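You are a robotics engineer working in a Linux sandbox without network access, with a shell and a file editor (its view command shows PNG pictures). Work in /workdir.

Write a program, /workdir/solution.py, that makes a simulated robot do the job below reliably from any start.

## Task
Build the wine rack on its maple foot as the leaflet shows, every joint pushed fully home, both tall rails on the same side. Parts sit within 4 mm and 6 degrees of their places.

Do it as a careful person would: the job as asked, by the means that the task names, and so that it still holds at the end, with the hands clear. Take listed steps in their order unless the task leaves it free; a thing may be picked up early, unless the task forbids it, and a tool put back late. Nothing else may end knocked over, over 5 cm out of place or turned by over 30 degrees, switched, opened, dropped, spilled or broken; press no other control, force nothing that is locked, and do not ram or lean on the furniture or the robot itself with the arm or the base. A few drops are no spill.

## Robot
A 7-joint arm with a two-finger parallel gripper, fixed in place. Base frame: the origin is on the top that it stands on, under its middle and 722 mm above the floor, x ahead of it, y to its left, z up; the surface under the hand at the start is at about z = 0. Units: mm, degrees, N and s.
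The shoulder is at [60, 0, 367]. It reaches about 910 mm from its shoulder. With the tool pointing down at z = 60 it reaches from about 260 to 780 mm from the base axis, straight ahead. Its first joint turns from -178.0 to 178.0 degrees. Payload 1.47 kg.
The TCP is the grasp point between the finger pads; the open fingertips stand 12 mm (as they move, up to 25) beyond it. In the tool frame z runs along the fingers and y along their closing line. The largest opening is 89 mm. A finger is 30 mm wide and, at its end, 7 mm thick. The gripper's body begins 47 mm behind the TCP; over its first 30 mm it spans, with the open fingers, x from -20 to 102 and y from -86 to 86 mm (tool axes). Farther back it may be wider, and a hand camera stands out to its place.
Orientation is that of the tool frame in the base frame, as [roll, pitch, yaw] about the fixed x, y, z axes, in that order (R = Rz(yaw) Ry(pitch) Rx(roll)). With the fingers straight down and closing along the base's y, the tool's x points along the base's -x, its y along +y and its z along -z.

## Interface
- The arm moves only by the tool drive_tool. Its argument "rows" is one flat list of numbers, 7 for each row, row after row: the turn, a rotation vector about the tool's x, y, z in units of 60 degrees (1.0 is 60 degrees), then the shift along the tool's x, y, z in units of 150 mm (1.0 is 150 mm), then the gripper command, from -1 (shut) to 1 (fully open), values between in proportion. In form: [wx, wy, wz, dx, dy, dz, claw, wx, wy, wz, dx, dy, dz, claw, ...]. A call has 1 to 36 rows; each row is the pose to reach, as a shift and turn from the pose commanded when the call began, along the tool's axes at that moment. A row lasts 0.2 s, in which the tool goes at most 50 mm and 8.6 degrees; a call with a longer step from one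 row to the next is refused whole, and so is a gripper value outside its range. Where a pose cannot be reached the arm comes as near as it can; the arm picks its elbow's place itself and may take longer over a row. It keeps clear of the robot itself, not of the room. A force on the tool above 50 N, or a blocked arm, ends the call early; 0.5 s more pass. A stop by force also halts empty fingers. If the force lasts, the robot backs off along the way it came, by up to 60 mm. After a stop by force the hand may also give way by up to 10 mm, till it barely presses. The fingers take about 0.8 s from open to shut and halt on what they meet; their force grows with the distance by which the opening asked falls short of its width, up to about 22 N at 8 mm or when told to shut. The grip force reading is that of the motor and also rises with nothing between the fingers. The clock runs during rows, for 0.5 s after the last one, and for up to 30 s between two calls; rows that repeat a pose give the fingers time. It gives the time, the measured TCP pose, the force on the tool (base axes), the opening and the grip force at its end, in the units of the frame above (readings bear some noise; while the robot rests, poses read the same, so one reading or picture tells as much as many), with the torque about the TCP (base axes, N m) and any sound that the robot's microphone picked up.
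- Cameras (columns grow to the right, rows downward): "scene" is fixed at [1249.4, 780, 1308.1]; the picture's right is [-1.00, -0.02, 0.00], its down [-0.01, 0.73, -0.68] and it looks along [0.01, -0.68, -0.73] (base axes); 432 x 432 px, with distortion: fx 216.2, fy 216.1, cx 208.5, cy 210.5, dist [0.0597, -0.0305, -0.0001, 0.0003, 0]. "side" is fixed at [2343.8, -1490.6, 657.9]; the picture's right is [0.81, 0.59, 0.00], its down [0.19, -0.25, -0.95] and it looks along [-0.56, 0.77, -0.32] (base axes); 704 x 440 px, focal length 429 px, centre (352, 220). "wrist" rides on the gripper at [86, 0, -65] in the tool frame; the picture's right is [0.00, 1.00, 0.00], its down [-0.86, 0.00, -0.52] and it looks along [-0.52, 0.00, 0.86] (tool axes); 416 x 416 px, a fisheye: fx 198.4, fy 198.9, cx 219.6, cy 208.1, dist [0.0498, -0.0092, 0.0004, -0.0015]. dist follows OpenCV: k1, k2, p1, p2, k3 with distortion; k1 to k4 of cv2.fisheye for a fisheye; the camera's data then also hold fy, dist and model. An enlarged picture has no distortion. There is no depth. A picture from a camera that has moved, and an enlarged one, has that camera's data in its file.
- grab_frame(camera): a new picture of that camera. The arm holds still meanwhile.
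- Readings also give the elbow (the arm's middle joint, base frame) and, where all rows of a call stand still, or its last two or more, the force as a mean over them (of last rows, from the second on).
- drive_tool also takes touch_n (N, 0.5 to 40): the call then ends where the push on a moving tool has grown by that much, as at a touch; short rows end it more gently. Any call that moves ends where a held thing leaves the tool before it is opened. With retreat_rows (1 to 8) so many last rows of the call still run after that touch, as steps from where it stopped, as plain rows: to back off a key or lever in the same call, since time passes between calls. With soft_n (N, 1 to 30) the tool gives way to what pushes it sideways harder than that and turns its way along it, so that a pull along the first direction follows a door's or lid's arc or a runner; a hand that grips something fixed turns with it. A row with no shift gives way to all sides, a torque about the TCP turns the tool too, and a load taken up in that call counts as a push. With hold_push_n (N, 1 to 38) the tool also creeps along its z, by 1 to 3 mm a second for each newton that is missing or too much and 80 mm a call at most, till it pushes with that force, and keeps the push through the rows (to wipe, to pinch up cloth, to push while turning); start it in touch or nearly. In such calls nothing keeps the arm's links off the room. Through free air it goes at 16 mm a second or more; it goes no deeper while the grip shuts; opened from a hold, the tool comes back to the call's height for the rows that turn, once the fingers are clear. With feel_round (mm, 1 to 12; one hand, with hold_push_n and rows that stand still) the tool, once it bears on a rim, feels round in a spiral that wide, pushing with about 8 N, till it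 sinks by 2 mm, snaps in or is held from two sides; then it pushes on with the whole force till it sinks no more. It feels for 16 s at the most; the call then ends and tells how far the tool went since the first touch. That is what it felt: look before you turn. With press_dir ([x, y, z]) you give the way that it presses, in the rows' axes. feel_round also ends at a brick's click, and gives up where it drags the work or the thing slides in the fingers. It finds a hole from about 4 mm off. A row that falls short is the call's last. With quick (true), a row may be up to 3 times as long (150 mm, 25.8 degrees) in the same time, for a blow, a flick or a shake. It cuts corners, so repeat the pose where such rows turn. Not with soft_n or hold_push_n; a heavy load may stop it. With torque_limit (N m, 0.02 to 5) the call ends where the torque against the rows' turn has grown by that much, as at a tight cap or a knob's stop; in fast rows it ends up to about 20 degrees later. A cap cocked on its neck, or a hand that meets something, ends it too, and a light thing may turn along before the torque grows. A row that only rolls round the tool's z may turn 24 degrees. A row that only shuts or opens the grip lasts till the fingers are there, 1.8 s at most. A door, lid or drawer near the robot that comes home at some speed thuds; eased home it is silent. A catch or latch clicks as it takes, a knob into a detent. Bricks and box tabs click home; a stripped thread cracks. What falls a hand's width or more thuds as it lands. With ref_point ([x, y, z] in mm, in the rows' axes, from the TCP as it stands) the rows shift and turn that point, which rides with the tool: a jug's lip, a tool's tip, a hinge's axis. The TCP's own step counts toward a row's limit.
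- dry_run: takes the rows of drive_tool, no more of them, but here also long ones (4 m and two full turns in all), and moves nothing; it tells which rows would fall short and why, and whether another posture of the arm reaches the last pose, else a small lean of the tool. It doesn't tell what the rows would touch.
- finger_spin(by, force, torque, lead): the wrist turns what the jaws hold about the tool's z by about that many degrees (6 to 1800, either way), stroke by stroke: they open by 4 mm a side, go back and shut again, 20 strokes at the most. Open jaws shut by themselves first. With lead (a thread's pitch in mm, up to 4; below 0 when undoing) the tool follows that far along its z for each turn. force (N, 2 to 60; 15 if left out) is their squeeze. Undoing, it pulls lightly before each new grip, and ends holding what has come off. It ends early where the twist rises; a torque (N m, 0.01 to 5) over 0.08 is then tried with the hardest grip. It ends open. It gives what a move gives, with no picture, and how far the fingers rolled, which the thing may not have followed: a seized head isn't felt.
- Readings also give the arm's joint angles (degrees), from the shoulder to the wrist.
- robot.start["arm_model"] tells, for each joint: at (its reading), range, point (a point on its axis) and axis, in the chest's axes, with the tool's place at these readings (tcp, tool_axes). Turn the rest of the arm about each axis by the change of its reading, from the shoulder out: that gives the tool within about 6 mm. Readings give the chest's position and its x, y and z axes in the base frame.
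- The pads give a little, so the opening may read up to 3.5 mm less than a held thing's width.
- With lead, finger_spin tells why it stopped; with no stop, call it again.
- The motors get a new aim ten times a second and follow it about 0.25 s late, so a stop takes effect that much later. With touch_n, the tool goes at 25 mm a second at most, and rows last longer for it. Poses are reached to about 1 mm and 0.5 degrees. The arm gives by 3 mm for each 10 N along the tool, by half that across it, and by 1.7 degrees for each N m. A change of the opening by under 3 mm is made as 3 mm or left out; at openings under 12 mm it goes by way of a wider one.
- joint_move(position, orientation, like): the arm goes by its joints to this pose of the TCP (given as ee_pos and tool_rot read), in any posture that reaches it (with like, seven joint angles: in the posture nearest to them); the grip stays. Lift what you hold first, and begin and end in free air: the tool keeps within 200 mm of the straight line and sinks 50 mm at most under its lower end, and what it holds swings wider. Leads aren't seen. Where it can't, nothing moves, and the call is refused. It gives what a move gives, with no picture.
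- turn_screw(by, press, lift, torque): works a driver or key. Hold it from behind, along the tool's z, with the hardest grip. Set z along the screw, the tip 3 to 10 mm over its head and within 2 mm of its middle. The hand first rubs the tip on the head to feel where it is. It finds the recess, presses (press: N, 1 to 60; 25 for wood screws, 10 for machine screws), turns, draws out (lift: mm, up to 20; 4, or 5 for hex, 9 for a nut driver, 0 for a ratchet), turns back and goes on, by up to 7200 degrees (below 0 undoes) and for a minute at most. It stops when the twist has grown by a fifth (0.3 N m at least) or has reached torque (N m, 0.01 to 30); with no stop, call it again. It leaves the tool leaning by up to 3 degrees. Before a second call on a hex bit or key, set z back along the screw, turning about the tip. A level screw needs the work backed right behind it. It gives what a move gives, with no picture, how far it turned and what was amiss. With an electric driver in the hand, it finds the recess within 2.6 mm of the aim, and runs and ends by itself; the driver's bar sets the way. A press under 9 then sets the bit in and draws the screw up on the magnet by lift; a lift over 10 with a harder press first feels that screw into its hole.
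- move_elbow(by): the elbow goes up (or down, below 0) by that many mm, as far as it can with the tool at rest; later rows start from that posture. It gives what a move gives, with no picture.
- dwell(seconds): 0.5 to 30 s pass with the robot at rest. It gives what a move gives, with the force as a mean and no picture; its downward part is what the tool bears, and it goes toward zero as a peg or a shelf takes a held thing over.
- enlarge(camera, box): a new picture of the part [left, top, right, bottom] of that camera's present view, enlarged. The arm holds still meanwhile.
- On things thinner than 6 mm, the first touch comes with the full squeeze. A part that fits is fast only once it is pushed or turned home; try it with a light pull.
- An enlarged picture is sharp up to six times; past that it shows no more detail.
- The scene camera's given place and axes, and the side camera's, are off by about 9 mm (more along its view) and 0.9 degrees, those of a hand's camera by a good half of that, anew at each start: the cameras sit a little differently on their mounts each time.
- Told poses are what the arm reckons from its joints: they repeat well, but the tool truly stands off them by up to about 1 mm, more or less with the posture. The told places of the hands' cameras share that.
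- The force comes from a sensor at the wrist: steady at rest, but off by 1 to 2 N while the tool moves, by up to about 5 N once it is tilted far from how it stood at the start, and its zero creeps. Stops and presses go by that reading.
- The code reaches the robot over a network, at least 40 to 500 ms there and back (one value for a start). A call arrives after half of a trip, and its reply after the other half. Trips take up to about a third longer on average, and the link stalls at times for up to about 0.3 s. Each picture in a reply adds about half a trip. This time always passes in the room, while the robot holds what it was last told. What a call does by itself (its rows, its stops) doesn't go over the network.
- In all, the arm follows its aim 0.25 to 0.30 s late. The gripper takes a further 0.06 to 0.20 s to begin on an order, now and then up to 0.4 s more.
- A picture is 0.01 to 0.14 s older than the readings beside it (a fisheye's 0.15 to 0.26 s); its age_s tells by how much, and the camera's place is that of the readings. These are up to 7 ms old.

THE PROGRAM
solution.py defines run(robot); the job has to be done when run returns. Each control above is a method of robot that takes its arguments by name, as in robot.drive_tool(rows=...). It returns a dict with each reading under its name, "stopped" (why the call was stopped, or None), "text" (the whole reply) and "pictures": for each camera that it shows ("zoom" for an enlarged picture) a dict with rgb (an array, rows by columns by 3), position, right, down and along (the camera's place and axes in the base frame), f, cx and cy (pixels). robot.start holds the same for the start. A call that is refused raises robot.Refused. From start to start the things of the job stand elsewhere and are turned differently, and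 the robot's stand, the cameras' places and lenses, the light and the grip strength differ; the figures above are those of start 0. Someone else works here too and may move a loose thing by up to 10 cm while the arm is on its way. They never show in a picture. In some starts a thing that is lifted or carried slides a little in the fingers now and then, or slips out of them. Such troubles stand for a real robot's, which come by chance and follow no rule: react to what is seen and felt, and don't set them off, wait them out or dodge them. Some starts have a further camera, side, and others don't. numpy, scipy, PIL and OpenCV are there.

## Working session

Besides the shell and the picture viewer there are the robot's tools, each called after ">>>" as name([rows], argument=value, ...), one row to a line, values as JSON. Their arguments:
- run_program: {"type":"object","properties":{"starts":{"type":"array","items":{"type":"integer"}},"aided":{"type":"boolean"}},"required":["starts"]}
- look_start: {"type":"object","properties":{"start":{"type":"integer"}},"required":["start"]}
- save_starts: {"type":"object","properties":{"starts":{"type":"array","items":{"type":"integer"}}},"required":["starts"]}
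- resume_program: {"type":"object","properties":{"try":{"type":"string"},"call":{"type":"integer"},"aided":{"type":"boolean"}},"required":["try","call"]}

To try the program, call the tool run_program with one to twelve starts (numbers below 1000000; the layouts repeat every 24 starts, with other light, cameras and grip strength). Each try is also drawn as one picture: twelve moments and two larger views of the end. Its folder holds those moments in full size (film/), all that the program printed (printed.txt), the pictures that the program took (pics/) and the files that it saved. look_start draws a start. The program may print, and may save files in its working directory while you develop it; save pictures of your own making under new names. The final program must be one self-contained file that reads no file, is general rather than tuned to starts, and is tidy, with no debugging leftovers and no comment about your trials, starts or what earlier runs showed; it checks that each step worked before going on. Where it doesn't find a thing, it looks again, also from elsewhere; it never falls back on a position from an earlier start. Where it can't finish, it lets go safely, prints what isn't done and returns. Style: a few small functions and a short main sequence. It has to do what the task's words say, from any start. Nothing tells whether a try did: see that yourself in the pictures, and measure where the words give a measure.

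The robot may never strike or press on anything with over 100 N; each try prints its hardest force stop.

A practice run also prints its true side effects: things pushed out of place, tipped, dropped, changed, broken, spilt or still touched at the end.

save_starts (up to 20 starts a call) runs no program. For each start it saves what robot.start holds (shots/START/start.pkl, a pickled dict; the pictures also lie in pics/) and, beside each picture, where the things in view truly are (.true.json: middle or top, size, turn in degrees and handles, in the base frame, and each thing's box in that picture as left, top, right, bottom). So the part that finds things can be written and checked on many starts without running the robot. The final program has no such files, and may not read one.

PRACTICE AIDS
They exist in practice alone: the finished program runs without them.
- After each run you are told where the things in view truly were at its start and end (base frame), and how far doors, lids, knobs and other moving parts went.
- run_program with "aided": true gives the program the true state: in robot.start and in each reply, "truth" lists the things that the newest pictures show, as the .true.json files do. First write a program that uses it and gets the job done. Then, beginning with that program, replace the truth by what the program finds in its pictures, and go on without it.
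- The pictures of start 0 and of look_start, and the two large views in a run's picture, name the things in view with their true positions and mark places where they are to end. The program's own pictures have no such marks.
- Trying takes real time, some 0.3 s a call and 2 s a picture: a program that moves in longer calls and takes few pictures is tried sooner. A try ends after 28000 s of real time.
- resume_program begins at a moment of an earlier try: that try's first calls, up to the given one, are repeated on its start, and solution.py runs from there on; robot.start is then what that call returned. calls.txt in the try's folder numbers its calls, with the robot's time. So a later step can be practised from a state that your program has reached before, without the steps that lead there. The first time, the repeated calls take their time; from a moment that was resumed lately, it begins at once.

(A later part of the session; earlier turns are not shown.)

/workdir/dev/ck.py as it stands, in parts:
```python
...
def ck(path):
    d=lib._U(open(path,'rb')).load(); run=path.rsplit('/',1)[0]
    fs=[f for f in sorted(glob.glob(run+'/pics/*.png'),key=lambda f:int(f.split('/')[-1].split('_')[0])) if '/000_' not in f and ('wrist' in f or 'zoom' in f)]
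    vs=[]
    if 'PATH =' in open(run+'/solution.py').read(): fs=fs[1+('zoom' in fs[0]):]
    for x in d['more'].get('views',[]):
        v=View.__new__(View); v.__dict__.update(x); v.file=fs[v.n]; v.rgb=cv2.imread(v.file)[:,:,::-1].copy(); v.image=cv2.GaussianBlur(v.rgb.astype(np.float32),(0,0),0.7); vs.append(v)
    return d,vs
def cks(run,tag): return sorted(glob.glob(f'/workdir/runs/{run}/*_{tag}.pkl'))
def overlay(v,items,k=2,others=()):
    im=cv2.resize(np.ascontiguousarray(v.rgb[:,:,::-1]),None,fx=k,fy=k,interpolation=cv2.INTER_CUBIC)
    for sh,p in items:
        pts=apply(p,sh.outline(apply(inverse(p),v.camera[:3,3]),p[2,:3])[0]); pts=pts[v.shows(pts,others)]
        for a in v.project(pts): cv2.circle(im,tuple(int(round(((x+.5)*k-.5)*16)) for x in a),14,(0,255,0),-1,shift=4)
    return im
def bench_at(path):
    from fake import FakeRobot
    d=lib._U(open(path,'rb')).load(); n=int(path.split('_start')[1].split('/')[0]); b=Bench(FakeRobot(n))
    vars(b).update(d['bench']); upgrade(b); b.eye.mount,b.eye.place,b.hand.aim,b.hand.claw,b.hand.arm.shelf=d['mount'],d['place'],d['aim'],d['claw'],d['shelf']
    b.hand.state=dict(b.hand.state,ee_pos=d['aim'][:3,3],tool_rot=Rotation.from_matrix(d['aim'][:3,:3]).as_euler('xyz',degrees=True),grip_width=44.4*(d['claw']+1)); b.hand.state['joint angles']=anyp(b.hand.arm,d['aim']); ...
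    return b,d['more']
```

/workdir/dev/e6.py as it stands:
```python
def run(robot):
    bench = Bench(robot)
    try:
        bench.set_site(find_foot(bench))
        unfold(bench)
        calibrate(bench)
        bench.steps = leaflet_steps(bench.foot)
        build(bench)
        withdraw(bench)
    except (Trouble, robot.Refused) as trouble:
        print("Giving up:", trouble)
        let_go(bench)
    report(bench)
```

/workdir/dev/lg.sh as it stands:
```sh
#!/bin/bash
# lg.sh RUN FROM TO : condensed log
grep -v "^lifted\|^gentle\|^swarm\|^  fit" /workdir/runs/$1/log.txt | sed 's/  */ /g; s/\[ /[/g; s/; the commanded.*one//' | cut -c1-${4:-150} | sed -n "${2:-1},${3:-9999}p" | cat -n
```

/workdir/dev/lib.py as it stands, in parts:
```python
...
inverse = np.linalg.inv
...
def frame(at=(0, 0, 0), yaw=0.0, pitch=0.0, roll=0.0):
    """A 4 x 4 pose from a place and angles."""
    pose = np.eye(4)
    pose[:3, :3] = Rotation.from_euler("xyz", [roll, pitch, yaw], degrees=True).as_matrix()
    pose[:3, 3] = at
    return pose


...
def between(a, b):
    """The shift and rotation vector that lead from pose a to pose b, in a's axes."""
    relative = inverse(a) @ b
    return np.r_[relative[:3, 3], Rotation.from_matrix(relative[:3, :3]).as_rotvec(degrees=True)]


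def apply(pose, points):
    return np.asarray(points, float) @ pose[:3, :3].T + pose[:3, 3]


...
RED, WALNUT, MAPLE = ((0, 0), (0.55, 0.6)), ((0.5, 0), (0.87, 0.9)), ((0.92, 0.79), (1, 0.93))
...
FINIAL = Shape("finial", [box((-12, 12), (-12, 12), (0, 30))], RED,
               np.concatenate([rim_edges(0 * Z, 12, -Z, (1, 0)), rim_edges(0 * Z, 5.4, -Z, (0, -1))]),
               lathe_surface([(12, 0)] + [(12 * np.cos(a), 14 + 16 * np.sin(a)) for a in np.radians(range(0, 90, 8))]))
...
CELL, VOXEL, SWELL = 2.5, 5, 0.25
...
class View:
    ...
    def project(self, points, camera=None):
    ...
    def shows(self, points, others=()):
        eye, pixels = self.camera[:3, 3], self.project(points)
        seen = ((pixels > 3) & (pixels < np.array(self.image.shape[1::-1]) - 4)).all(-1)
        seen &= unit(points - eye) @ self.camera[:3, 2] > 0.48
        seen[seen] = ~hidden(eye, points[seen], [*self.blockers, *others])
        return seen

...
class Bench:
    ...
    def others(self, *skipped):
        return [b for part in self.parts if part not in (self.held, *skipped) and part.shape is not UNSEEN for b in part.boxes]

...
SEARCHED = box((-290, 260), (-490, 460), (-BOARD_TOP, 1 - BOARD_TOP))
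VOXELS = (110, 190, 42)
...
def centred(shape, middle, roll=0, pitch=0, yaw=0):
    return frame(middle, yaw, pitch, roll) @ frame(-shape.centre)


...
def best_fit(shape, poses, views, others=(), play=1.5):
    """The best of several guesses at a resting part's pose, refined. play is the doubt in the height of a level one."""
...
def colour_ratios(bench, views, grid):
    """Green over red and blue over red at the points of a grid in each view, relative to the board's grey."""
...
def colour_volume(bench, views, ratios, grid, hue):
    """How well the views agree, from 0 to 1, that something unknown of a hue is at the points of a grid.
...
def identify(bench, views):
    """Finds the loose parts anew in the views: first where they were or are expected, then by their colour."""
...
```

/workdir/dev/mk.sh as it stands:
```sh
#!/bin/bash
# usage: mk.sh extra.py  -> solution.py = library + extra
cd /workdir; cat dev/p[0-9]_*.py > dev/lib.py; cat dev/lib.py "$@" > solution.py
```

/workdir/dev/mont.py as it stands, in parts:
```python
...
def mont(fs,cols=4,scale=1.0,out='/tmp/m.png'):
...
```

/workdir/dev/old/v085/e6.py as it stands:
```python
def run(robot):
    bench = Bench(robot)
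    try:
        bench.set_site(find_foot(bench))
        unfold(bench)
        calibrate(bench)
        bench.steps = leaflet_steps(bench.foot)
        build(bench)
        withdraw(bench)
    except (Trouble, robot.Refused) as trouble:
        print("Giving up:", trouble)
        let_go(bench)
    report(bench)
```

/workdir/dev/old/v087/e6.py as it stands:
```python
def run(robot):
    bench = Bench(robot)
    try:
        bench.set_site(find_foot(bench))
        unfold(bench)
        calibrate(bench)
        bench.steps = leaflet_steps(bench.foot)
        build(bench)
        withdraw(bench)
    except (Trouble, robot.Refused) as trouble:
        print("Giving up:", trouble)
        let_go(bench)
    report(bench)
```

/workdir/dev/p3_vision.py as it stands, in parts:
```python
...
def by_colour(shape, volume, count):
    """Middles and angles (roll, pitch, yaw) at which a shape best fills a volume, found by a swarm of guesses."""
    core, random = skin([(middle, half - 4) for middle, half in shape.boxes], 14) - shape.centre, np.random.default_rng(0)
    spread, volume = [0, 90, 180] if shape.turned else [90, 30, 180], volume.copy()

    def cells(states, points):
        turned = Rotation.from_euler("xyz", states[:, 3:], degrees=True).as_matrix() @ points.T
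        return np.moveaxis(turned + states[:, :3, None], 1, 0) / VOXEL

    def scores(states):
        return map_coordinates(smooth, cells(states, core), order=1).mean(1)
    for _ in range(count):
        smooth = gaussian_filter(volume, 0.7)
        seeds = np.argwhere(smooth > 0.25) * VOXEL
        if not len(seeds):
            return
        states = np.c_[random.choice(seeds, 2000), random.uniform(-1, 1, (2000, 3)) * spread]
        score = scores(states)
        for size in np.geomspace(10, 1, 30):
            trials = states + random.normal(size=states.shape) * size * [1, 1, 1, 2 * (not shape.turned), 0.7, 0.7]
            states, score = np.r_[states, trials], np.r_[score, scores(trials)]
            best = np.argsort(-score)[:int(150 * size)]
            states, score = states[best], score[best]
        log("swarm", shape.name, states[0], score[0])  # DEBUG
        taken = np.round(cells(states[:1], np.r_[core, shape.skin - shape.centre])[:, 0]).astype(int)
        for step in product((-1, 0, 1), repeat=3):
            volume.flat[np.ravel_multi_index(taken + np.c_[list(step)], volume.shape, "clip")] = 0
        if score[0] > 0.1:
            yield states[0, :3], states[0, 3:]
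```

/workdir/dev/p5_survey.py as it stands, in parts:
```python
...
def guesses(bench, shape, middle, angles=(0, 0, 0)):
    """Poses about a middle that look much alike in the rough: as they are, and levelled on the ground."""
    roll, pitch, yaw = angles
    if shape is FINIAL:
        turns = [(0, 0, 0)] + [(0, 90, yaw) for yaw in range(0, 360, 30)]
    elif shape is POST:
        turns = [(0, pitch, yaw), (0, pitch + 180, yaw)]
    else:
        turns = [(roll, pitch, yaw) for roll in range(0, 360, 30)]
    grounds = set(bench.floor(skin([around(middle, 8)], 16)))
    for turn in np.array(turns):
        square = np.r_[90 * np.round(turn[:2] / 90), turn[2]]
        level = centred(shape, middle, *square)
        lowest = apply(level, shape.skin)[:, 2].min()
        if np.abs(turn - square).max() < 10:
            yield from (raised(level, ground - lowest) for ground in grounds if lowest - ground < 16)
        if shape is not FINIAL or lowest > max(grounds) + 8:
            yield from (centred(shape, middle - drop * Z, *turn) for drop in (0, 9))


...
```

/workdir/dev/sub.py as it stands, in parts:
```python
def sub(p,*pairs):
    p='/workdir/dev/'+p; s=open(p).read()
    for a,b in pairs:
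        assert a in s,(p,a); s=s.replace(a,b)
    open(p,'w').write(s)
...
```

```bash
cd /workdir; export OMP_NUM_THREADS=1 OPENBLAS_NUM_THREADS=1; dev/lg.sh 088_start3038 40 130 170; ls runs/088_start3038 | head -60
```

```text
     1	down 1.03 [-0.45 0.22 -1.03 0.02 -0.14 0.06] [0.5 0.1 1.4] 12.0 stopped in row 1: 
     2	pushed 0.73 [0.5 -0.3 0.3]
     3	verify [-0.05 0.79 0.93 -0.23 -0.05 -0.05] 0.93 [0.93 0.94 0.71 0.71 0.62 0.8 0.4 0.38 0.76 0.3 0.28 0.38 0.38 0.23 0.33 0.29 0.25]
     4	----- finial [-144. 156. 3.] True [-0.42 0. -29.73 0. -10. -0. ] 28 35 0 28 55 0 180.9
     5	inspect finial [-1.02 0.35 0.05 0.01 0.01 0. ] 0.93
     6	gripped 23.7 24.0 [0.1 -0.2 0.2]
     7	TROUBLE 204.1 [29. 82. 110.] the arm was stopped on its way: the held thing left the tool
     8	rack [-1.18 0.61 -0.05 0. -0.03 -0.2 ] [0.9 0.9 0.9 0.48 0.65 0.62]
     9	leaflet [-230. -50. -12. -1.88 -26.96 -7.85] 473.0 192
    10	seen finial [163.12 106.4 0.75 0.01 -0.19 0.04] [508.15 -283.78 12.75] 0.99
    11	seen finial [203.73 38.34 -12.22 -0.01 -0.06 0.04] [548.72 -351.87 -0.22] 0.98
    12	seen finial [203.36 152.33 -11.09 -0.01 -0.01 0.04] [548.42 -237.88 0.91] 0.96
    13	seen runner [30.01 247.12 -0.6 0.02 0.01 -0.04] [375.14 -142.98 11.4 ] 0.95
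    14	seen runner [30.11 190.07 -0.18 0.06 -0.03 0.05] [375.2 -200.03 11.82] 0.94
    15	seen post [134.92 368.44 2.4 0.08 0.04 -0. ] [480.13 -21.73 14.4 ] 0.94
    16	seen post [64.85 368.48 2.28 -0.04 0.04 0. ] [410.05 -21.64 14.28] 0.93
    17	seen post [-5.38 368.57 1.83 0.09 -0.03 -0. ] [339.83 -21.51 13.83] 0.9
    18	seen tall rail [30.25 -307.06 -0.45 -0.16 0.06 0.02] [375.02 -697.16 11.55] 0.89
    19	seen post [-75.41 368.61 2.46 0.13 0. -0. ] [269.79 -21.42 14.46] 0.88
    20	seen low rail [30.55 -362.5 -1.07 0.02 -0.18 0.16] [375.29 -752.6 10.93] 0.75
    21	===== post [135. 368. 77.] True [-0. 0. -139.5 -0. 0. 0. ] 26 55 0 26 55 0 242.5
    22	inspect post [0.2 -0.12 0.34 -0.11 -0.06 0. ] 0.92
    23	gripped 9.9 23.6 [-0.2 0. -0.1]
    24	in hand [-0.54 0.61 0.48 -0.02 -0. -0. ] 0.87 [-0.54 0.62 0.47 -0.02 -0.01 -0. ] 0.86 9.9
    25	support foot [-0.56 0.81 -0.09 0. -0.02 -0.04] 0.98
    26	down 0.83 [1.47 -0.25 -0.83 0.08 0.2 -0. ] [-0.4 0.9 5.5] 9.9 None
    27	pushed 0.63 [0.4 -0.6 0.2]
    28	verify [0.24 -0.03 0.72 -0.08 0.01 0. ] 0.9 [0.9 0.67 0.6 0.49 0.41]
    29	===== post [65. 369. 77.] True [0. 0. -139.5 0. 0. 0. ] 26 35 0 26 55 0 296.2
    30	inspect post [0.34 -0.06 0.53 0.03 -0.13 -0. ] 0.92
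    31	gripped 9.9 24.3 [0.1 -0.2 0. ]
    32	in hand [0.46 0.12 -0.48 -0.2 -0. -0. ] 0.9 [0.4 0.09 -0.59 -0.21 -0.02 -0. ] 0.91 9.9
    33	support foot [-0.02 -0.26 0.18 -0.11 -0.03 0.03] 0.99
    34	down 0.81 [0.8 -0.27 -0.81 0. 0. -0. ] [0.3 -0.2 0.7] 9.9 stopped in row 17:
    35	pushed 0.61 [1.1 -0.2 -0.1]
    36	verify [-0.03 0.32 0.67 -0.03 0.01 0. ] 0.93 [0.93 0.93 0.6 0.44 0.37]
    37	===== post [-5. 368. 77.] True [2.19 0. -143.72 0. -30. 0. ] 26 55 0 26 55 0 335.5
    38	inspect post [0.95 -0.38 0.87 -0.18 0.05 -0. ] 0.91
    39	gripped 9.9 24.3 [0. -0.2 0. ]
    40	in hand [-0.39 0.26 -0.59 -0.06 0.02 0. ] 0.94 [-0.54 0.25 -0.61 -0.06 0.1 0. ] 0.94 9.9
    41	support foot [0.51 -0.34 -0.34 0.06 0.01 0.01] 0.99
    42	down 0.4 [0.18 -0.09 -0.57 -0.15 -0.22 0.03] [0.1 -0.1 0.8] 9.9 stopped in row 16:
    43	pushed 0.1 [0.3 -1.1 0. ]
    44	verify [-0.09 0.26 0.53 -0.01 0.03 0. ] 0.94 [0.94 0.68 0.59 0.44 0.36]
    45	===== post [-75. 368. 77.] True [2.19 0. -143.72 -0. -30. 0. ] 26 55 0 26 55 0 375.0
    46	inspect post [0.26 -0.53 0.15 -0.24 0.08 -0. ] 0.92
    47	gripped 9.9 24.0 [0.1 0. 0.1]
    48	in hand [0.03 0.83 -0.37 0.01 -0. 0. ] 0.88 [-0.25 0.84 -0.33 0.04 0.16 -0. ] 0.88 9.9
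    49	support foot [-0.12 0.46 0.26 0.01 0.02 -0.1 ] 0.99
    50	down 1.06 [-0.57 0.06 -0.89 -0.06 0. 0.04] [0.3 -0.2 0.6] 9.9 stopped in row 16:
    51	pushed 0.76 [0.5 -1.5 0. ]
    52	verify [-0.41 0.2 0.83 0.09 0.08 0. ] 0.92 [0.92 0.61 0.52 0.37 0.29]
    53	===== runner [30. 190. 13.] True [0.56 0. -31.55 -0. 15. -0. ] 40 55 0 40 55 0 413.6
    54	inspect runner [-0.13 0.48 -0.35 0.02 0.1 -0.05] 0.96
    55	gripped 23.9 24.5 [0.2 -0.4 0.1]
    56	in hand [0.43 0.89 -0.17 -0. -0. -0.04] 0.43 [-0.87 0.93 1.49 -0. 1.44 -0.06] 0.51 23.9
    57	TROUBLE 446.0 [0. -128. 218.] a runner does not sit in the fingers as it should
    58	set down [0.48 1.08 0.8 -0.07 0.1 0.25] [0.6 -0.1 0.3]
    59	rack [-0.33 0.1 0. 0. 0. 0.07] [0.91 0.9 0.77 0.45 0.4 0.33]
    60	leaflet [-220. -50. -12. -1.88 -26.96 -7.85] 390.0 192
    61	seen finial [163.01 106.24 1.09 0.01 -0.21 0.04] [508.05 -283.94 13.09] 0.99
    62	seen finial [203.77 38.07 -12.12 -0.01 -0.06 0.04] [548.76 -352.14 -0.12] 0.96
    63	seen runner [30.1 247.38 -0.58 0.07 -0.1 -0.02] [375.23 -142.72 11.42] 0.96
    64	seen finial [203.31 152.18 -10.94 -0.02 -0.01 0.04] [548.38 -238.03 1.06] 0.94
    65	seen runner [122.97 309.09 -0.45 0.14 -0.04 0.1 ] [468.14 -81.07 11.55] 0.94
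    66	seen tall rail [30.19 -307.09 0. -0.22 0.11 -0.1 ] [374.96 -697.19 12. ] 0.89
    67	seen low rail [30.27 -362.35 -0.81 0.03 -0.08 0.06] [375. -752.45 11.19] 0.81
    68	===== runner [30. 247. 13.] True [0. 0. -28.5 -0. -0. 0. ] 40 55 0 40 55 0 503.4
    69	inspect runner [-0.14 0.08 -0.35 -0.08 0.2 0. ] 0.96
    70	gripped 23.9 24.0 [0.2 -0.3 -0.1]
    71	TROUBLE 540.8 [85. 201. 170.] the arm was stopped on its way: the held thing left the tool
    72	rack [-0.42 0.27 -0.05 0.04 -0. 0.03] [0.89 0.89 0.31 0.32 0.68 0.43]
    73	leaflet [-220. -40. -12. -1.88 -26.96 -7.85] 547.0 192
    74	seen finial [163.31 105.93 0.61 0.01 -0.23 0.04] [508.35 -284.26 12.61] 0.99
    75	seen finial [203.96 38.1 -12.4 -0.02 -0.07 0.04] [548.95 -352.11 -0.4 ] 0.96
    76	seen runner [122.93 308.94 -0.22 0.13 -0.02 0.12] [468.1 -81.22 11.78] 0.95
    77	seen runner [94.37 210.96 -0.13 -0.05 0. -0.24] [439.47 -179.18 11.87] 0.93
    78	seen finial [203.26 152.44 -11.25 -0.02 -0. 0.04] [548.33 -237.77 0.75] 0.91
    79	seen tall rail [30.2 -307.35 -0.22 -0.29 0.04 -0.06] [374.97 -697.45 11.78] 0.88
    80	seen low rail [30.26 -361.86 -0.69 0.3 -0.13 0.02] [374.99 -751.96 11.31] 0.87
    81	===== runner [94. 211. 13.] True [-0.56 -0. -31.55 -0. -15. -0. ] 34 55 0 40 55 0 580.0
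    82	inspect runner [-0.19 0.06 -0.26 -0.04 0.02 0.05] 0.93
    83	gripped 23.9 24.2 [0.5 -0.4 0.3]
    84	in hand [-0.2 0.38 0.03 0.02 -0.02 -0.1 ] 0.92 [-0.2 0.38 0.02 0.01 -0.03 -0.1 ] 0.92 23.9
    85	support foot [0.32 -0.11 0.15 0.01 -0.01 0.1 ] 0.98
    86	down 0.41 [0.5 0.61 -0.56 0.05 -0.18 0.12] [0.3 0.7 0.3] 23.9 stopped in row 2: 
    87	pushed 0.21 [0.2 -0.2 0.3]
    88	verify [-0.65 0.65 -0.33 -0.05 0.15 -0.02] 0.92 [0.92 0.51 0.46 0.43 0.33]
    89	===== runner [123. 309. 13.] True [-0.56 0. -31.55 0. -15. -0. ] 40 55 0 40 55 0 642.0
    90	inspect runner [-0.18 0.25 -0.12 -0.02 0.12 -0.03] 0.93
    91	gripped 23.9 23.4 [-0.5 0.4 0.6]
0072.9_fit.pkl
0072.9_survey.pkl
0106.0_inspect.pkl
0121.5_measure.pkl
0141.8_fit.pkl
0141.8_verify.pkl
0147.8_inspect.pkl
0162.3_measure.pkl
0180.9_fit.pkl
0180.9_verify.pkl
0191.4_inspect.pkl
0242.5_fit.pkl
0242.5_survey.pkl
0266.4_inspect.pkl
0284.1_measure.pkl
0296.2_fit.pkl
0296.2_verify.pkl
0308.0_inspect.pkl
0322.0_measure.pkl
0335.5_fit.pkl
0335.5_verify.pkl
0344.1_inspect.pkl
0362.5_measure.pkl
0375.0_fit.pkl
0375.0_verify.pkl
0387.2_inspect.pkl
0401.4_measure.pkl
0413.6_fit.pkl
0413.6_verify.pkl
0424.8_inspect.pkl
0446.0_measure.pkl
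0503.4_fit.pkl
0503.4_survey.pkl
0528.2_inspect.pkl
0580.0_fit.pkl
0580.0_survey.pkl
0611.1_inspect.pkl
0629.2_measure.pkl
0642.0_fit.pkl
0642.0_verify.pkl
0654.0_inspect.pkl
0668.9_measure.pkl
0681.5_fit.pkl
0681.5_verify.pkl
0694.0_inspect.pkl
0711.6_measure.pkl
0733.5_fit.pkl
0733.5_verify.pkl
0742.2_inspect.pkl
0759.3_measure.pkl
0781.1_fit.pkl
0781.1_verify.pkl
0792.2_inspect.pkl
0811.3_measure.pkl
0822.6_fit.pkl
0822.6_verify.pkl
0828.5_inspect.pkl
0843.3_measure.pkl
0856.0_fit.pkl
0856.0_verify.pkl
```

```bash
cd /workdir/dev; export OMP_NUM_THREADS=1 OPENBLAS_NUM_THREADS=1; ./mk.sh e6.py 2>/dev/null || (cd ..; dev/mk.sh dev/e6.py); cat t31.py; cat mont.py; grep -n "finial\|TROUBLE" ../runs/088_start3038/log.txt | sed 's/  */ /g' | cut -c1-170 | sed -n 1,90p
```

```text
from ck import *
f=cks(sys.argv[1],'survey')[int(sys.argv[2])]
b,_=bench_at(f); d,vs=ck(f); b.parts=b.rack; t=time.time(); identify(b,vs); print(time.time()-t)
mont([overlay(v,[(p.shape,p.pose) for p in b.loose(*KIT)],k=1.5) for v in vs[:6]],3,1.2,'/tmp/a.png')
import cv2,glob,numpy as np,sys
def mont(fs,cols=4,scale=1.0,out='/tmp/m.png'):
    ims=[]
    for f in fs:
        im=cv2.imread(f) if isinstance(f,str) else f
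        s=416*scale/max(im.shape[:2]); im=cv2.resize(im,None,fx=s,fy=s,interpolation=cv2.INTER_CUBIC)
        n=int(416*scale); c=np.zeros((n,n,3),np.uint8); c[:im.shape[0],:im.shape[1]]=im[:n,:n]
        if isinstance(f,str): cv2.putText(c,f.split('/')[-1][:-4],(3,14),0,0.5,(0,255,255),1)
        ims.append(c)
    while len(ims)%cols: ims.append(np.zeros_like(ims[0]))
    cv2.imwrite(out,np.vstack([np.hstack(ims[i:i+cols]) for i in range(0,len(ims),cols)]))
if __name__=='__main__':
    fs=[f for f in sorted(glob.glob(sys.argv[1]+'/pics/*.png')) if '/000_' not in f]
    a,b=(int(sys.argv[2]),int(sys.argv[3])) if len(sys.argv)>3 else (0,99)
    print(len(fs)); mont(fs[a:b],int(sys.argv[4]) if len(sys.argv)>4 else 4,float(sys.argv[5]) if len(sys.argv)>5 else 1)
19:swarm finial [ 452.41 596.9 26.16 0. -0.59 -164.18] 0.29
21:swarm finial [494.78 530.04 11.42 0. 2.3 43.25] 0.29
23:swarm finial [494.65 640.15 11.72 0. 0.55 42.98] 0.29
25:swarm finial [ 144.59 644.78 14.39 0. -29.41 -179.27] 0.2
27:seen finial [163.17 106.18 1.04 0.01 -0.17 0.04] [ 508.21 -284.01 13.04] 0.99
28:seen finial [204.12 38.2 -12.04 -0. -0.05 0.04] [ 549.12 -352.02 -0.04] 0.97
29:seen finial [203.52 152.2 -10.88 -0.01 -0. 0.04] [ 548.59 -238.01 1.12] 0.96
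30:seen finial [-143.88 155.74 -12.42 -0.03 -0.02 0.04] [ 201.19 -234.25 -0.42] 0.93
53:----- finial [-144. 156. 3.] True [ -0.42 0. -29.73 0. -10. -0. ] 28 35 0 28 55 0 180.9
54:inspect finial [-1.02 0.35 0.05 0.01 0.01 0. ] 0.93
57:TROUBLE 204.1 [ 29. 82. 110.] the arm was stopped on its way: the held thing left the tool; the commanded pose is now the measured one
60:seen finial [163.12 106.4 0.75 0.01 -0.19 0.04] [ 508.15 -283.78 12.75] 0.99
61:seen finial [203.73 38.34 -12.22 -0.01 -0.06 0.04] [ 548.72 -351.87 -0.22] 0.98
62:seen finial [203.36 152.33 -11.09 -0.01 -0.01 0.04] [ 548.42 -237.88 0.91] 0.96
115:TROUBLE 446.0 [ 0. -128. 218.] a runner does not sit in the fingers as it should
119:seen finial [163.01 106.24 1.09 0.01 -0.21 0.04] [ 508.05 -283.94 13.09] 0.99
120:seen finial [203.77 38.07 -12.12 -0.01 -0.06 0.04] [ 548.76 -352.14 -0.12] 0.96
122:seen finial [203.31 152.18 -10.94 -0.02 -0.01 0.04] [ 548.38 -238.03 1.06] 0.94
130:TROUBLE 540.8 [ 85. 201. 170.] the arm was stopped on its way: the held thing left the tool; the commanded pose is now the measured one
133:seen finial [163.31 105.93 0.61 0.01 -0.23 0.04] [ 508.35 -284.26 12.61] 0.99
134:seen finial [203.96 38.1 -12.4 -0.02 -0.07 0.04] [ 548.95 -352.11 -0.4 ] 0.96
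137:seen finial [203.26 152.44 -11.25 -0.02 -0. 0.04] [ 548.33 -237.77 0.75] 0.91
187:===== finial [204. 38. 3.] True [ 0.42 -0. -29.73 -15.69 0. -179.32] 28 35 0 28 55 0 781.1
188:inspect finial [ 0.48 -0.29 0.19 0.01 0. -0. ] 0.93
199:===== finial [163. 106. 16.] True [ -0.36 -0.21 -29.73 2.62 -9.77 29.92] 40 55 0 30 55 0 822.6
200:inspect finial [-0.84 0.47 -0.78 0.03 0.05 -0. ] 0.95
208:===== finial [203. 152. 4.] True [ 0.63 0. -31.54 38.96 0. -175.73] 40 55 0 40 55 0 856.0
209:inspect finial [ 0.72 -0.51 -0.46 0.04 -0.03 -0. ] 0.94
222:TROUBLE 903.7 [-117. -128. 227.] no finial is to be had
225:swarm finial [330.45 567.59 32.67 0. -25.35 92.93] 0.2
227:swarm finial [329.59 547.02 68.26 0. -26.13 87.61] 0.05
228:seen finial [25.85 79.45 11.12 -0.56 90.04 0.56] [ 370.87 -310.65 23.12] 0.84
229:TROUBLE 939.7 [ 15. 280. 221.] no finial is to be had
232:seen finial [25.98 79.38 11.16 -0.42 90.04 0.42] [ 371.01 -310.72 23.16] 0.82
233:TROUBLE 990.1 [ 10. 391. 221.] no finial is to be had
236:seen finial [25.72 79.42 11.19 0.17 90.05 -0.17] [ 370.74 -310.68 23.19] 0.81
237:TROUBLE 1040.8 [ 10. 390. 221.] no finial is to be had
240:swarm finial [329.89 567.78 29.15 -0. 28.18 -87.94] 0.13
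242:seen finial [25.58 77.75 11.82 -0.55 90.01 0.55] [ 370.6 -312.34 23.82] 0.75
243:TROUBLE 1097.2 [ 15. 282. 221.] no finial is to be had
246:swarm finial [329.67 562.7 36.15 0. 24.9 -88.4 ] 0.12
248:seen finial [ 55.07 70.2 17.06 -119.7 14.99 119.67] [ 400.08 -319.91 29.06] 0.79
249:TROUBLE 1150.5 [ 15. 281. 222.] no finial is to be had
252:swarm finial [334.22 568.18 30.68 0. -30.26 87.71] 0.22
254:seen finial [25.95 79.84 10.61 -0.57 89.99 0.57] [ 370.97 -310.26 22.61] 0.81
255:TROUBLE 1200.7 [ 15. 282. 221.] no finial is to be had
258:seen finial [25.64 79.84 10.6 -0.86 90. 0.86] [ 370.66 -310.25 22.6 ] 0.86
259:TROUBLE 1249.4 [ 15. 282. 221.] no finial is to be had
262:seen finial [25.28 78.77 10.52 -0.38 90. 0.38] [ 370.3 -311.32 22.52] 0.91
263:TROUBLE 1290.5 [ 15. 281. 221.] no finial is to be had
266:seen finial [25.59 79.74 10.43 -0.37 90. 0.37] [ 370.61 -310.36 22.43] 0.83
267:TROUBLE 1332.0 [ 15. 281. 221.] no finial is to be had
270:seen finial [26.09 79.4 10.48 -0.37 90.01 0.37] [ 371.11 -310.69 22.48] 0.83
271:TROUBLE 1377.0 [ 15. 282. 222.] no finial is to be had
274:seen finial [25.74 78.67 10.58 -1.24 90. 1.24] [ 370.77 -311.43 22.58] 0.89
275:TROUBLE 1423.4 [ 15. 280. 221.] no finial is to be had
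```

```bash
cd /workdir/dev; export OMP_NUM_THREADS=1 OPENBLAS_NUM_THREADS=1; cat > t57.py <<'EOF'
from ck import *
run=sys.argv[1]; at=np.array(eval(sys.argv[3]),float)
ims=[]
for k in eval(sys.argv[2]):
    f=cks(run,'survey')[k]; b,_=bench_at(f); d,vs=ck(f)
    for v in vs:
        p=v.project(apply(b.site,at)[None])[0].astype(int); im=np.pad(v.rgb[:,:,::-1],((60,60),(60,60),(0,0)))
        x,y=np.clip(p,0,415)+60; c=np.ascontiguousarray(im[y-40:y+40,x-40:x+40]); ims.append(c)
mont(ims,7,0.5,'/tmp/a.png')
EOF
python -W ignore t57.py 088_start3038 "[1,2,3,4]" "[41,77,12]"
```

```text
(no output)
```

View /tmp/a.png

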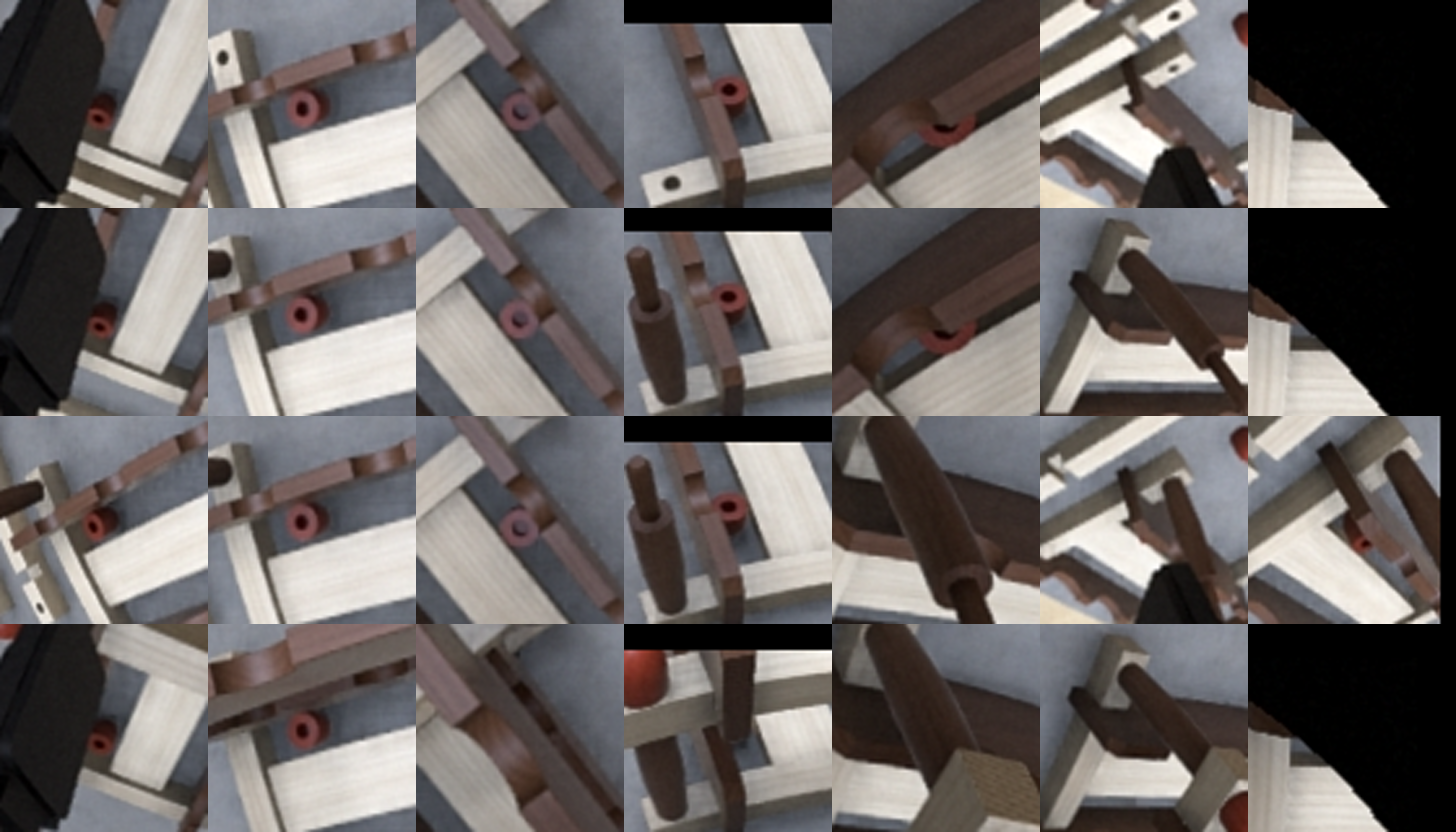

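```bash
cd /workdir/dev; export OMP_NUM_THREADS=1 OPENBLAS_NUM_THREADS=1; cat > t58.py <<'EOF'
from ck import *
f=cks('088_start3038','survey')[int(sys.argv[1])]
b,_=bench_at(f); d,vs=ck(f); identify(b,vs)
corner = b.site @ SEARCHED[0] @ frame(-SEARCHED[1])
grid = apply(corner, VOXEL * np.moveaxis(np.indices(VOXELS), 0, -1))
ratios = np.array(list(colour_ratios(b, vs, grid)))
vol=colour_volume(b,vs,ratios,grid,RED); sm=gaussian_filter(vol,0.7)
i=np.unravel_index(sm.argmax(),sm.shape); print(sm.max(),apply(inverse(b.site),grid[i]))
c=np.round(apply(inverse(corner),apply(b.site,[41,77,15]))/VOXEL).astype(int)
print(vol[c[0]-3:c[0]+4,c[1]-3:c[1]+4,c[2]-3:c[2]+4].transpose(2,0,1).round(1))
for v,r in zip(vs,ratios): print(r[c[0],c[1],c[2]], r[c[0],c[1],c[2]+2], v.shows(grid[c[0],c[1],c[2]][None],b.others()))
fit=best_fit(FINIAL,[centred(FINIAL,apply(b.site,[41,77,15]),0,180,0)],vs,b.others()); print(between(b.site,fit.pose),fit.support,fit.evidence)
fit=best_fit(FINIAL,[centred(FINIAL,apply(b.site,[41,77,15]),0,179,0)],vs,b.others()); print(between(b.site,fit.pose),fit.support,fit.evidence)
fit=best_fit(FINIAL,[centred(FINIAL,apply(b.site,[41,77,15]),0,170,y) for y in range(0,360,90)],vs,b.others()); print(between(b.site,fit.pose),fit.support,fit.evidence)
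EOF
python -W ignore t58.py 1 | grep -v "^seen"
```

```text
0.16782832252597993 [45. 90.  3.]
[[[0.  0.  0.  0.  0.  0.  0. ]
  [0.  0.  0.  0.  0.  0.  0. ]
  [0.  0.  0.  0.  0.  0.  0. ]
  [0.  0.  0.  0.  0.  0.  0. ]
  [0.  0.  0.  0.  0.  0.  0. ]
  [0.  0.  0.  0.  0.  0.  0. ]
  [0.  0.  0.  0.  0.  0.  0. ]]

 [[0.  0.  0.  0.  0.  0.  0. ]
  [0.  0.  0.  0.  0.  0.  0. ]
  [0.  0.  0.  0.  0.  0.  0. ]
  [0.  0.  0.  0.  0.  0.  0. ]
  [0.  0.  0.  0.  0.  0.  0.7]
  [0.  0.  0.  0.  0.  0.  0. ]
  [0.  0.  0.  0.  0.  0.  0. ]]

 [[0.  0.  0.  0.  0.  0.  0. ]
  [0.  0.  0.  0.  0.  0.  0. ]
  [0.  0.  0.  0.  0.  0.  0. ]
  [0.  0.  0.  0.2 0.  0.  0. ]
  [0.  0.  0.  0.  0.  0.  0. ]
  [0.  0.  0.  0.  0.  0.  0. ]
  [0.  0.  0.  0.  0.  0.  0. ]]

 [[0.  0.  0.  0.  0.  0.  0. ]
  [0.  0.  0.  0.  0.  0.  0. ]
  [0.  0.  0.  0.  0.  0.  0. ]
  [0.  0.  0.  0.  0.  0.  0. ]
  [0.  0.  0.  0.  0.  0.  0. ]
  [0.  0.  0.  0.  0.  0.  0. ]
  [0.  0.  0.  0.  0.  0.  0. ]]

 [[0.  0.  0.  0.  0.  0.  0. ]
  [0.  0.  0.  0.  0.  0.  0. ]
  [0.  0.  0.  0.  0.  0.  0. ]
  [0.  0.  0.2 0.  0.2 0.2 0. ]
  [0.  0.  0.  0.  0.  0.  0. ]
  [0.  0.  0.  0.  0.  0.  0. ]
  [0.  0.  0.  0.  0.  0.  0. ]]

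 [[0.  0.  0.  0.  0.  0.  0. ]
  [0.  0.  0.  0.  0.  0.  0. ]
  [0.  0.  0.  0.  0.  0.  0. ]
  [0.  0.2 0.  0.  0.  0.2 0. ]
  [0.  0.  0.  0.  0.  0.  0. ]
  [0.  0.  0.  0.  0.  0.  0. ]
  [0.  0.  0.  0.  0.  0.  0. ]]

 [[0.  0.  0.  0.  0.  0.  0. ]
  [0.  0.  0.  0.  0.  0.  0. ]
  [0.  0.  0.  0.  0.  0.  0. ]
  [0.  0.  0.  0.2 0.2 0.  0. ]
  [0.  0.  0.  0.2 0.  0.  0. ]
  [0.  0.  0.  0.  0.  0.  0. ]
  [0.  0.  0.  0.  0.  0.  0. ]]]
[0.44 0.35] [0.49 0.41] [ True]
[0.6  0.58] [0.63 0.62] [ True]
[0.83 0.89] [0.81 0.87] [ True]
[0.55 0.52] [0.42 0.39] [ True]
[0.74 0.64] [0.75 0.64] [False]
[0.78 0.68] [0.75 0.65] [False]
[0.82 0.8 ] [0.81 0.99] [False]
[ 42.73  76.08  30.65  -0.06 179.93   0.19] 0.8104956268221575 216
[ 42.55  76.14  30.6   -0.06 178.95   0.19] 0.8074712643678161 217
[  41.5    76.11   29.91 -122.29  123.18   -2.09] 0.8398876404494382 245
```

```bash
cd /workdir/dev; export OMP_NUM_THREADS=1 OPENBLAS_NUM_THREADS=1; cat > t59.py <<'EOF'
from ck import *
f=[f for f in cks(sys.argv[1],'measure') if abs(float(f.split('/')[-1].split('_')[0])-float(sys.argv[2]))<1][0]
d,vs=ck(f); p=d['more']['part']
mont([overlay(v,[(p.shape,p.pose)],k=1.5) for v in vs],len(vs),1.0,'/tmp/a.png')
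EOF
python -W ignore t59.py 088_start3038 446; grep -n -B4 "has turned" ../runs/088_start3034/log.txt | sed 's/  */ /g' | cut -c1-190;  grep -n -B4 "met something" ../runs/088_start3030/log.txt | sed 's/  */ /g' | cut -c1-190
```

```text
174-gripped 23.9 27.4 [ 0. 0.1 -0.1]
175-lifted 23.9 [-0.2 -0.2 -0.3] 25.99 26.0 650.8
176-in hand [-0.16 0.09 -0.11 0.01 0. 0. ] 0.85 [-5.11 0.14 -6.35 0. 12.57 -0. ] 0.95 23.9
177-support runner [ 0. -0.46 0.04 0. -0. 0.2 ] 0.9
178:TROUBLE 664.8 [-90. 133. 219.] a finial has turned in the fingers
90-verify [-0.45 0.1 0.94 -0.08 0.17 0. ] 0.88 [0.88 0.73 0.62 0.48 0.46]
91-===== runner [ 30. 190. 13.] True [ 0. -0. -28.5 0. -0. -0. ] 40 55 0 40 55 0 344.9
92-inspect runner [ 0.2 -0.09 -0.54 0.02 0.19 0.05] 0.94
93-met [ 0.71 0.69 -21.98 -0.02 0.08 -0.19] [-0.4 -0.3 1.2] 39.6 [0.02, -0.04, 0.0]
94:TROUBLE 359.0 [ 30. 192. 83.] the fingers met something on their way to a runner
```

View /tmp/a.png

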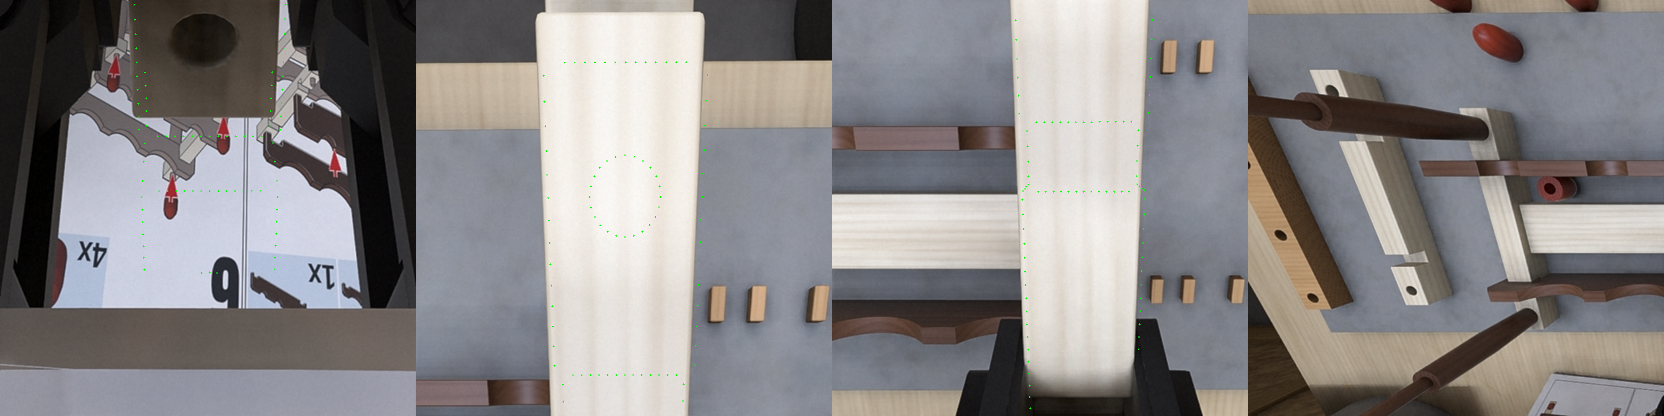

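```bash
cd /workdir/dev; export OMP_NUM_THREADS=1 OPENBLAS_NUM_THREADS=1; python -W ignore t59.py 088_start3034 664.8; ./lg.sh 088_start3034 1 999 150 | grep -A14 "has turned"
```

```text
   143	TROUBLE 664.8 [-90. 133. 219.] a finial has turned in the fingers
   144	set down [-2.81 0.27 2.17 0.07 0.03 0.21] [-0.5 1.7 2.2]
   145	rack [0.3 -0.27 -0. -0. -0. -0.15] [0.73 0.72 0.19 0.18 0.2 0.2 ]
   146	leaflet [-240. 30. -12. 1.88 -26.96 7.85] 428.0 192
   147	seen finial [120.59 246.57 -3.14 0.15 -0.16 -78.88] [464.89 -143.04 8.86] 0.96
   148	===== finial [121. 247. 12.] True [-3.23 1.86 -43.17 9.16 34.19 -29.05] 40 55 0 40 55 0 722.4
   149	inspect finial [-0.32 -0.09 0.31 -0.01 -0.01 0. ] 0.95
   150	gripped 23.2 27.8 [0.1 0. 0. ]
   151	in hand [-0.44 -0.17 0.24 -0. 0. 0. ] 0.88 [-3.92 0.04 -1.11 0. 11.12 -0. ] 0.91 23.2
   152	support runner [0. -0.3 0.04 0. -0. 0.02] 0.92
   153	down -2.47 [-1.95 -0.47 1.65 0.06 -0. -0.08] [0.2 0.3 1.8] 23.2 None
   154	pushed -2.87 [-0.1 0.1 -0.4]
   155	verify [0.96 0.03 -0.18 -0. 0.28 0. ] 0.95 [0.95 0.95 0.71 0.54 0.41]
```

View /tmp/a.png

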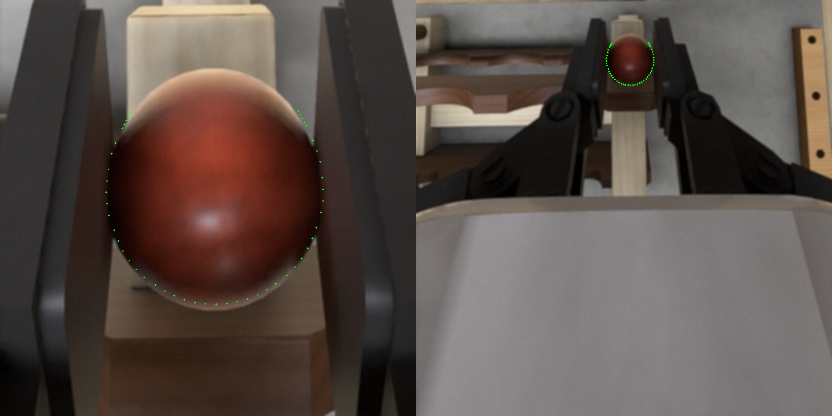

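```bash
cd /workdir/dev; export OMP_NUM_THREADS=1 OPENBLAS_NUM_THREADS=1; mkdir -p old/v088; cp p?_*.py e6.py old/v088/; cat sub.py; python - <<'EOF'
from sub import sub
sub('p3_vision.py',
("seeds = np.argwhere(smooth > 0.25) * VOXEL","seeds = np.argwhere(smooth > np.clip(0.6 * smooth.max(), 0.08, 0.25)) * VOXEL"),
("""        if score[0] > 0.1:
            yield states[0, :3], states[0, 3:]
""","""        if score[0] > 0.02:
            yield states[0, :3], states[0, 3:]
"""))
sub('p5_survey.py',
("turns = [(0, 0, 0)] + [(0, 90, yaw) for yaw in range(0, 360, 30)]","turns = [(0, 0, 0), (0, 180, 0)] + [(0, 90, yaw) for yaw in range(0, 360, 30)]"))
EOF
cd ..; dev/mk.sh dev/e6.py; cd dev; for k in 1 2 3 4 5; do python -W ignore t31.py 088_start3038 $k | grep "swarm\|fit\|finial\|^[0-9]"; done
```

```text
def sub(p,*pairs):
    p='/workdir/dev/'+p; s=open(p).read()
    for a,b in pairs:
        assert a in s,(p,a); s=s.replace(a,b)
    open(p,'w').write(s)
def cut(p,a,b,new):
    p='/workdir/dev/'+p; s=open(p).read(); i=s.index(a); j=s.index(b,i) if b else len(s)
    open(p,'w').write(s[:i]+new+s[j:])
swarm low rail [320.85 125.08  36.15 -20.15   0.75  -0.02] 0.5
  fit 0.85 [  30.51 -362.98   -2.67    0.13   -0.16    0.14]
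swarm low rail [ 74.5  822.56  15.25  46.85   0.12  89.31] 0.09
  fit 0.4 [-208.87  330.34   10.79 -117.12 -117.35   16.5 ]
swarm low rail [ 286.01  187.36  107.37   10.06    2.82 -178.7 ] 0.07
  fit 0.46 [  -4.91 -291.48  107.51    0.29  172.88  -31.65]
swarm finial [494.75 529.84  11.4    0.     1.19 -45.11] 0.27
  fit 0.97 [203.73  38.31 -12.46  -0.06  -0.01   0.04]
swarm finial [494.91 640.09  11.24   0.    -0.62 138.78] 0.27
  fit 0.96 [203.41 152.25 -12.02   0.02   0.01   0.04]
swarm finial [452.54 596.75  27.2    0.     6.6  -71.45] 0.26
  fit 0.99 [163.17 106.43   0.41   0.02  -0.2    0.04]
swarm finial [ 334.07  574.36   26.7     0.     -7.01 -146.08] 0.02
seen finial [163.17 106.43   0.41   0.02  -0.2    0.04] [ 508.21 -283.76   12.41] 0.99
seen finial [203.73  38.31 -12.46  -0.06  -0.01   0.04] [ 548.73 -351.91   -0.46] 0.97
seen finial [203.41 152.25 -12.02   0.02   0.01   0.04] [ 548.48 -237.96   -0.02] 0.96
14.61022162437439
swarm finial [494.95 529.81  11.54   0.     2.53 -40.64] 0.29
  fit 0.96 [203.88  38.05 -11.5   -0.05  -0.06   0.04]
swarm finial [452.29 597.07  26.39   0.    -2.44 111.05] 0.29
  fit 0.99 [162.99 106.26   1.36  -0.01  -0.17   0.04]
swarm finial [494.56 639.97  11.89   0.    -0.98 131.87] 0.27
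  fit 0.94 [203.32 152.14 -11.    -0.04   0.02   0.04]
swarm finial [334.91 569.32  26.3    0.   -55.55  88.97] 0.04
  fit 0.8 [ 42.85  76.03  31.21  -0.06 179.95   0.29]
seen finial [162.99 106.26   1.36  -0.01  -0.17   0.04] [ 508.03 -283.92   13.36] 0.99
seen finial [203.88  38.05 -11.5   -0.05  -0.06   0.04] [ 548.88 -352.16    0.5 ] 0.96
seen finial [203.32 152.14 -11.    -0.04   0.02   0.04] [ 548.38 -238.07    1.  ] 0.94
seen finial [ 42.85  76.03  31.21  -0.06 179.95   0.29] [ 387.87 -314.08   43.21] 0.8
9.843493700027466
swarm low rail [ 319.73  127.34   38.42   16.58    0.34 -179.8 ] 0.49
  fit 0.87 [  30.28 -361.87   -0.72    0.27    0.47 -179.97]
swarm low rail [ 72.73 818.54  15.1   46.94  -0.02  89.43] 0.1
  fit 0.4 [-230.13  329.32  -30.56   21.21   22.34   88.38]
swarm low rail [350.29 187.46 108.78 -13.65   0.69  -0.46] 0.06
  fit 0.42 [  58.51 -325.58   84.12  -62.26   -0.07    0.02]
swarm finial [494.59 529.81  11.64   0.    -0.08 138.5 ] 0.28
  fit 0.95 [203.96  38.05 -12.71  -0.02  -0.04   0.04]
swarm finial [455.31 594.44  26.33   0.    -1.01  44.39] 0.26
  fit 0.99 [163.32 105.82   0.34   0.03  -0.2    0.04]
swarm finial [495.06 640.68  11.13   0.     0.06 140.95] 0.25
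  fit 0.95 [203.38 152.36 -11.87   0.05   0.05   0.04]
swarm finial [336.79 573.22  28.13   0.    53.75 -76.51] 0.04
  fit 0.76 [26.95 81.04 12.25 -6.5  89.86  6.5 ]
seen finial [163.32 105.82   0.34   0.03  -0.2    0.04] [ 508.35 -284.37   12.34] 0.99
seen finial [203.96  38.05 -12.71  -0.02  -0.04   0.04] [ 548.96 -352.16   -0.71] 0.95
seen finial [203.38 152.36 -11.87   0.05   0.05   0.04] [ 548.45 -237.85    0.13] 0.95
seen finial [26.95 81.04 12.25 -6.5  89.86  6.5 ] [ 371.97 -309.06   24.25] 0.76
15.958443641662598
swarm finial [330.45 567.59  32.67   0.   -25.35  92.93] 0.2
  fit 0.7 [ 40.58  76.7   29.57  -0.06 179.95   0.03]
swarm finial [329.6  546.41  68.79   0.    31.21 -89.49] 0.05
  fit 0.62 [ 33.6   41.1   57.16 -54.44  77.5   54.48]
swarm finial [319.15 519.67 121.99   0.    88.06 182.26] 0.02
  fit 0.53 [  38.77   32.44  101.42  112.11   27.15 -112.09]
seen finial [ 40.58  76.7   29.57  -0.06 179.95   0.03] [ 385.6  -313.4    41.57] 0.7
2.6530630588531494
swarm finial [334.91 567.41  30.94   0.   -29.8   92.22] 0.2
  fit 0.79 [ 42.88  76.35  30.73  -0.06 179.96   0.23]
seen finial [ 42.88  76.35  30.73  -0.06 179.96   0.23] [ 387.9  -313.76   42.73] 0.79
1.222616195678711
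```

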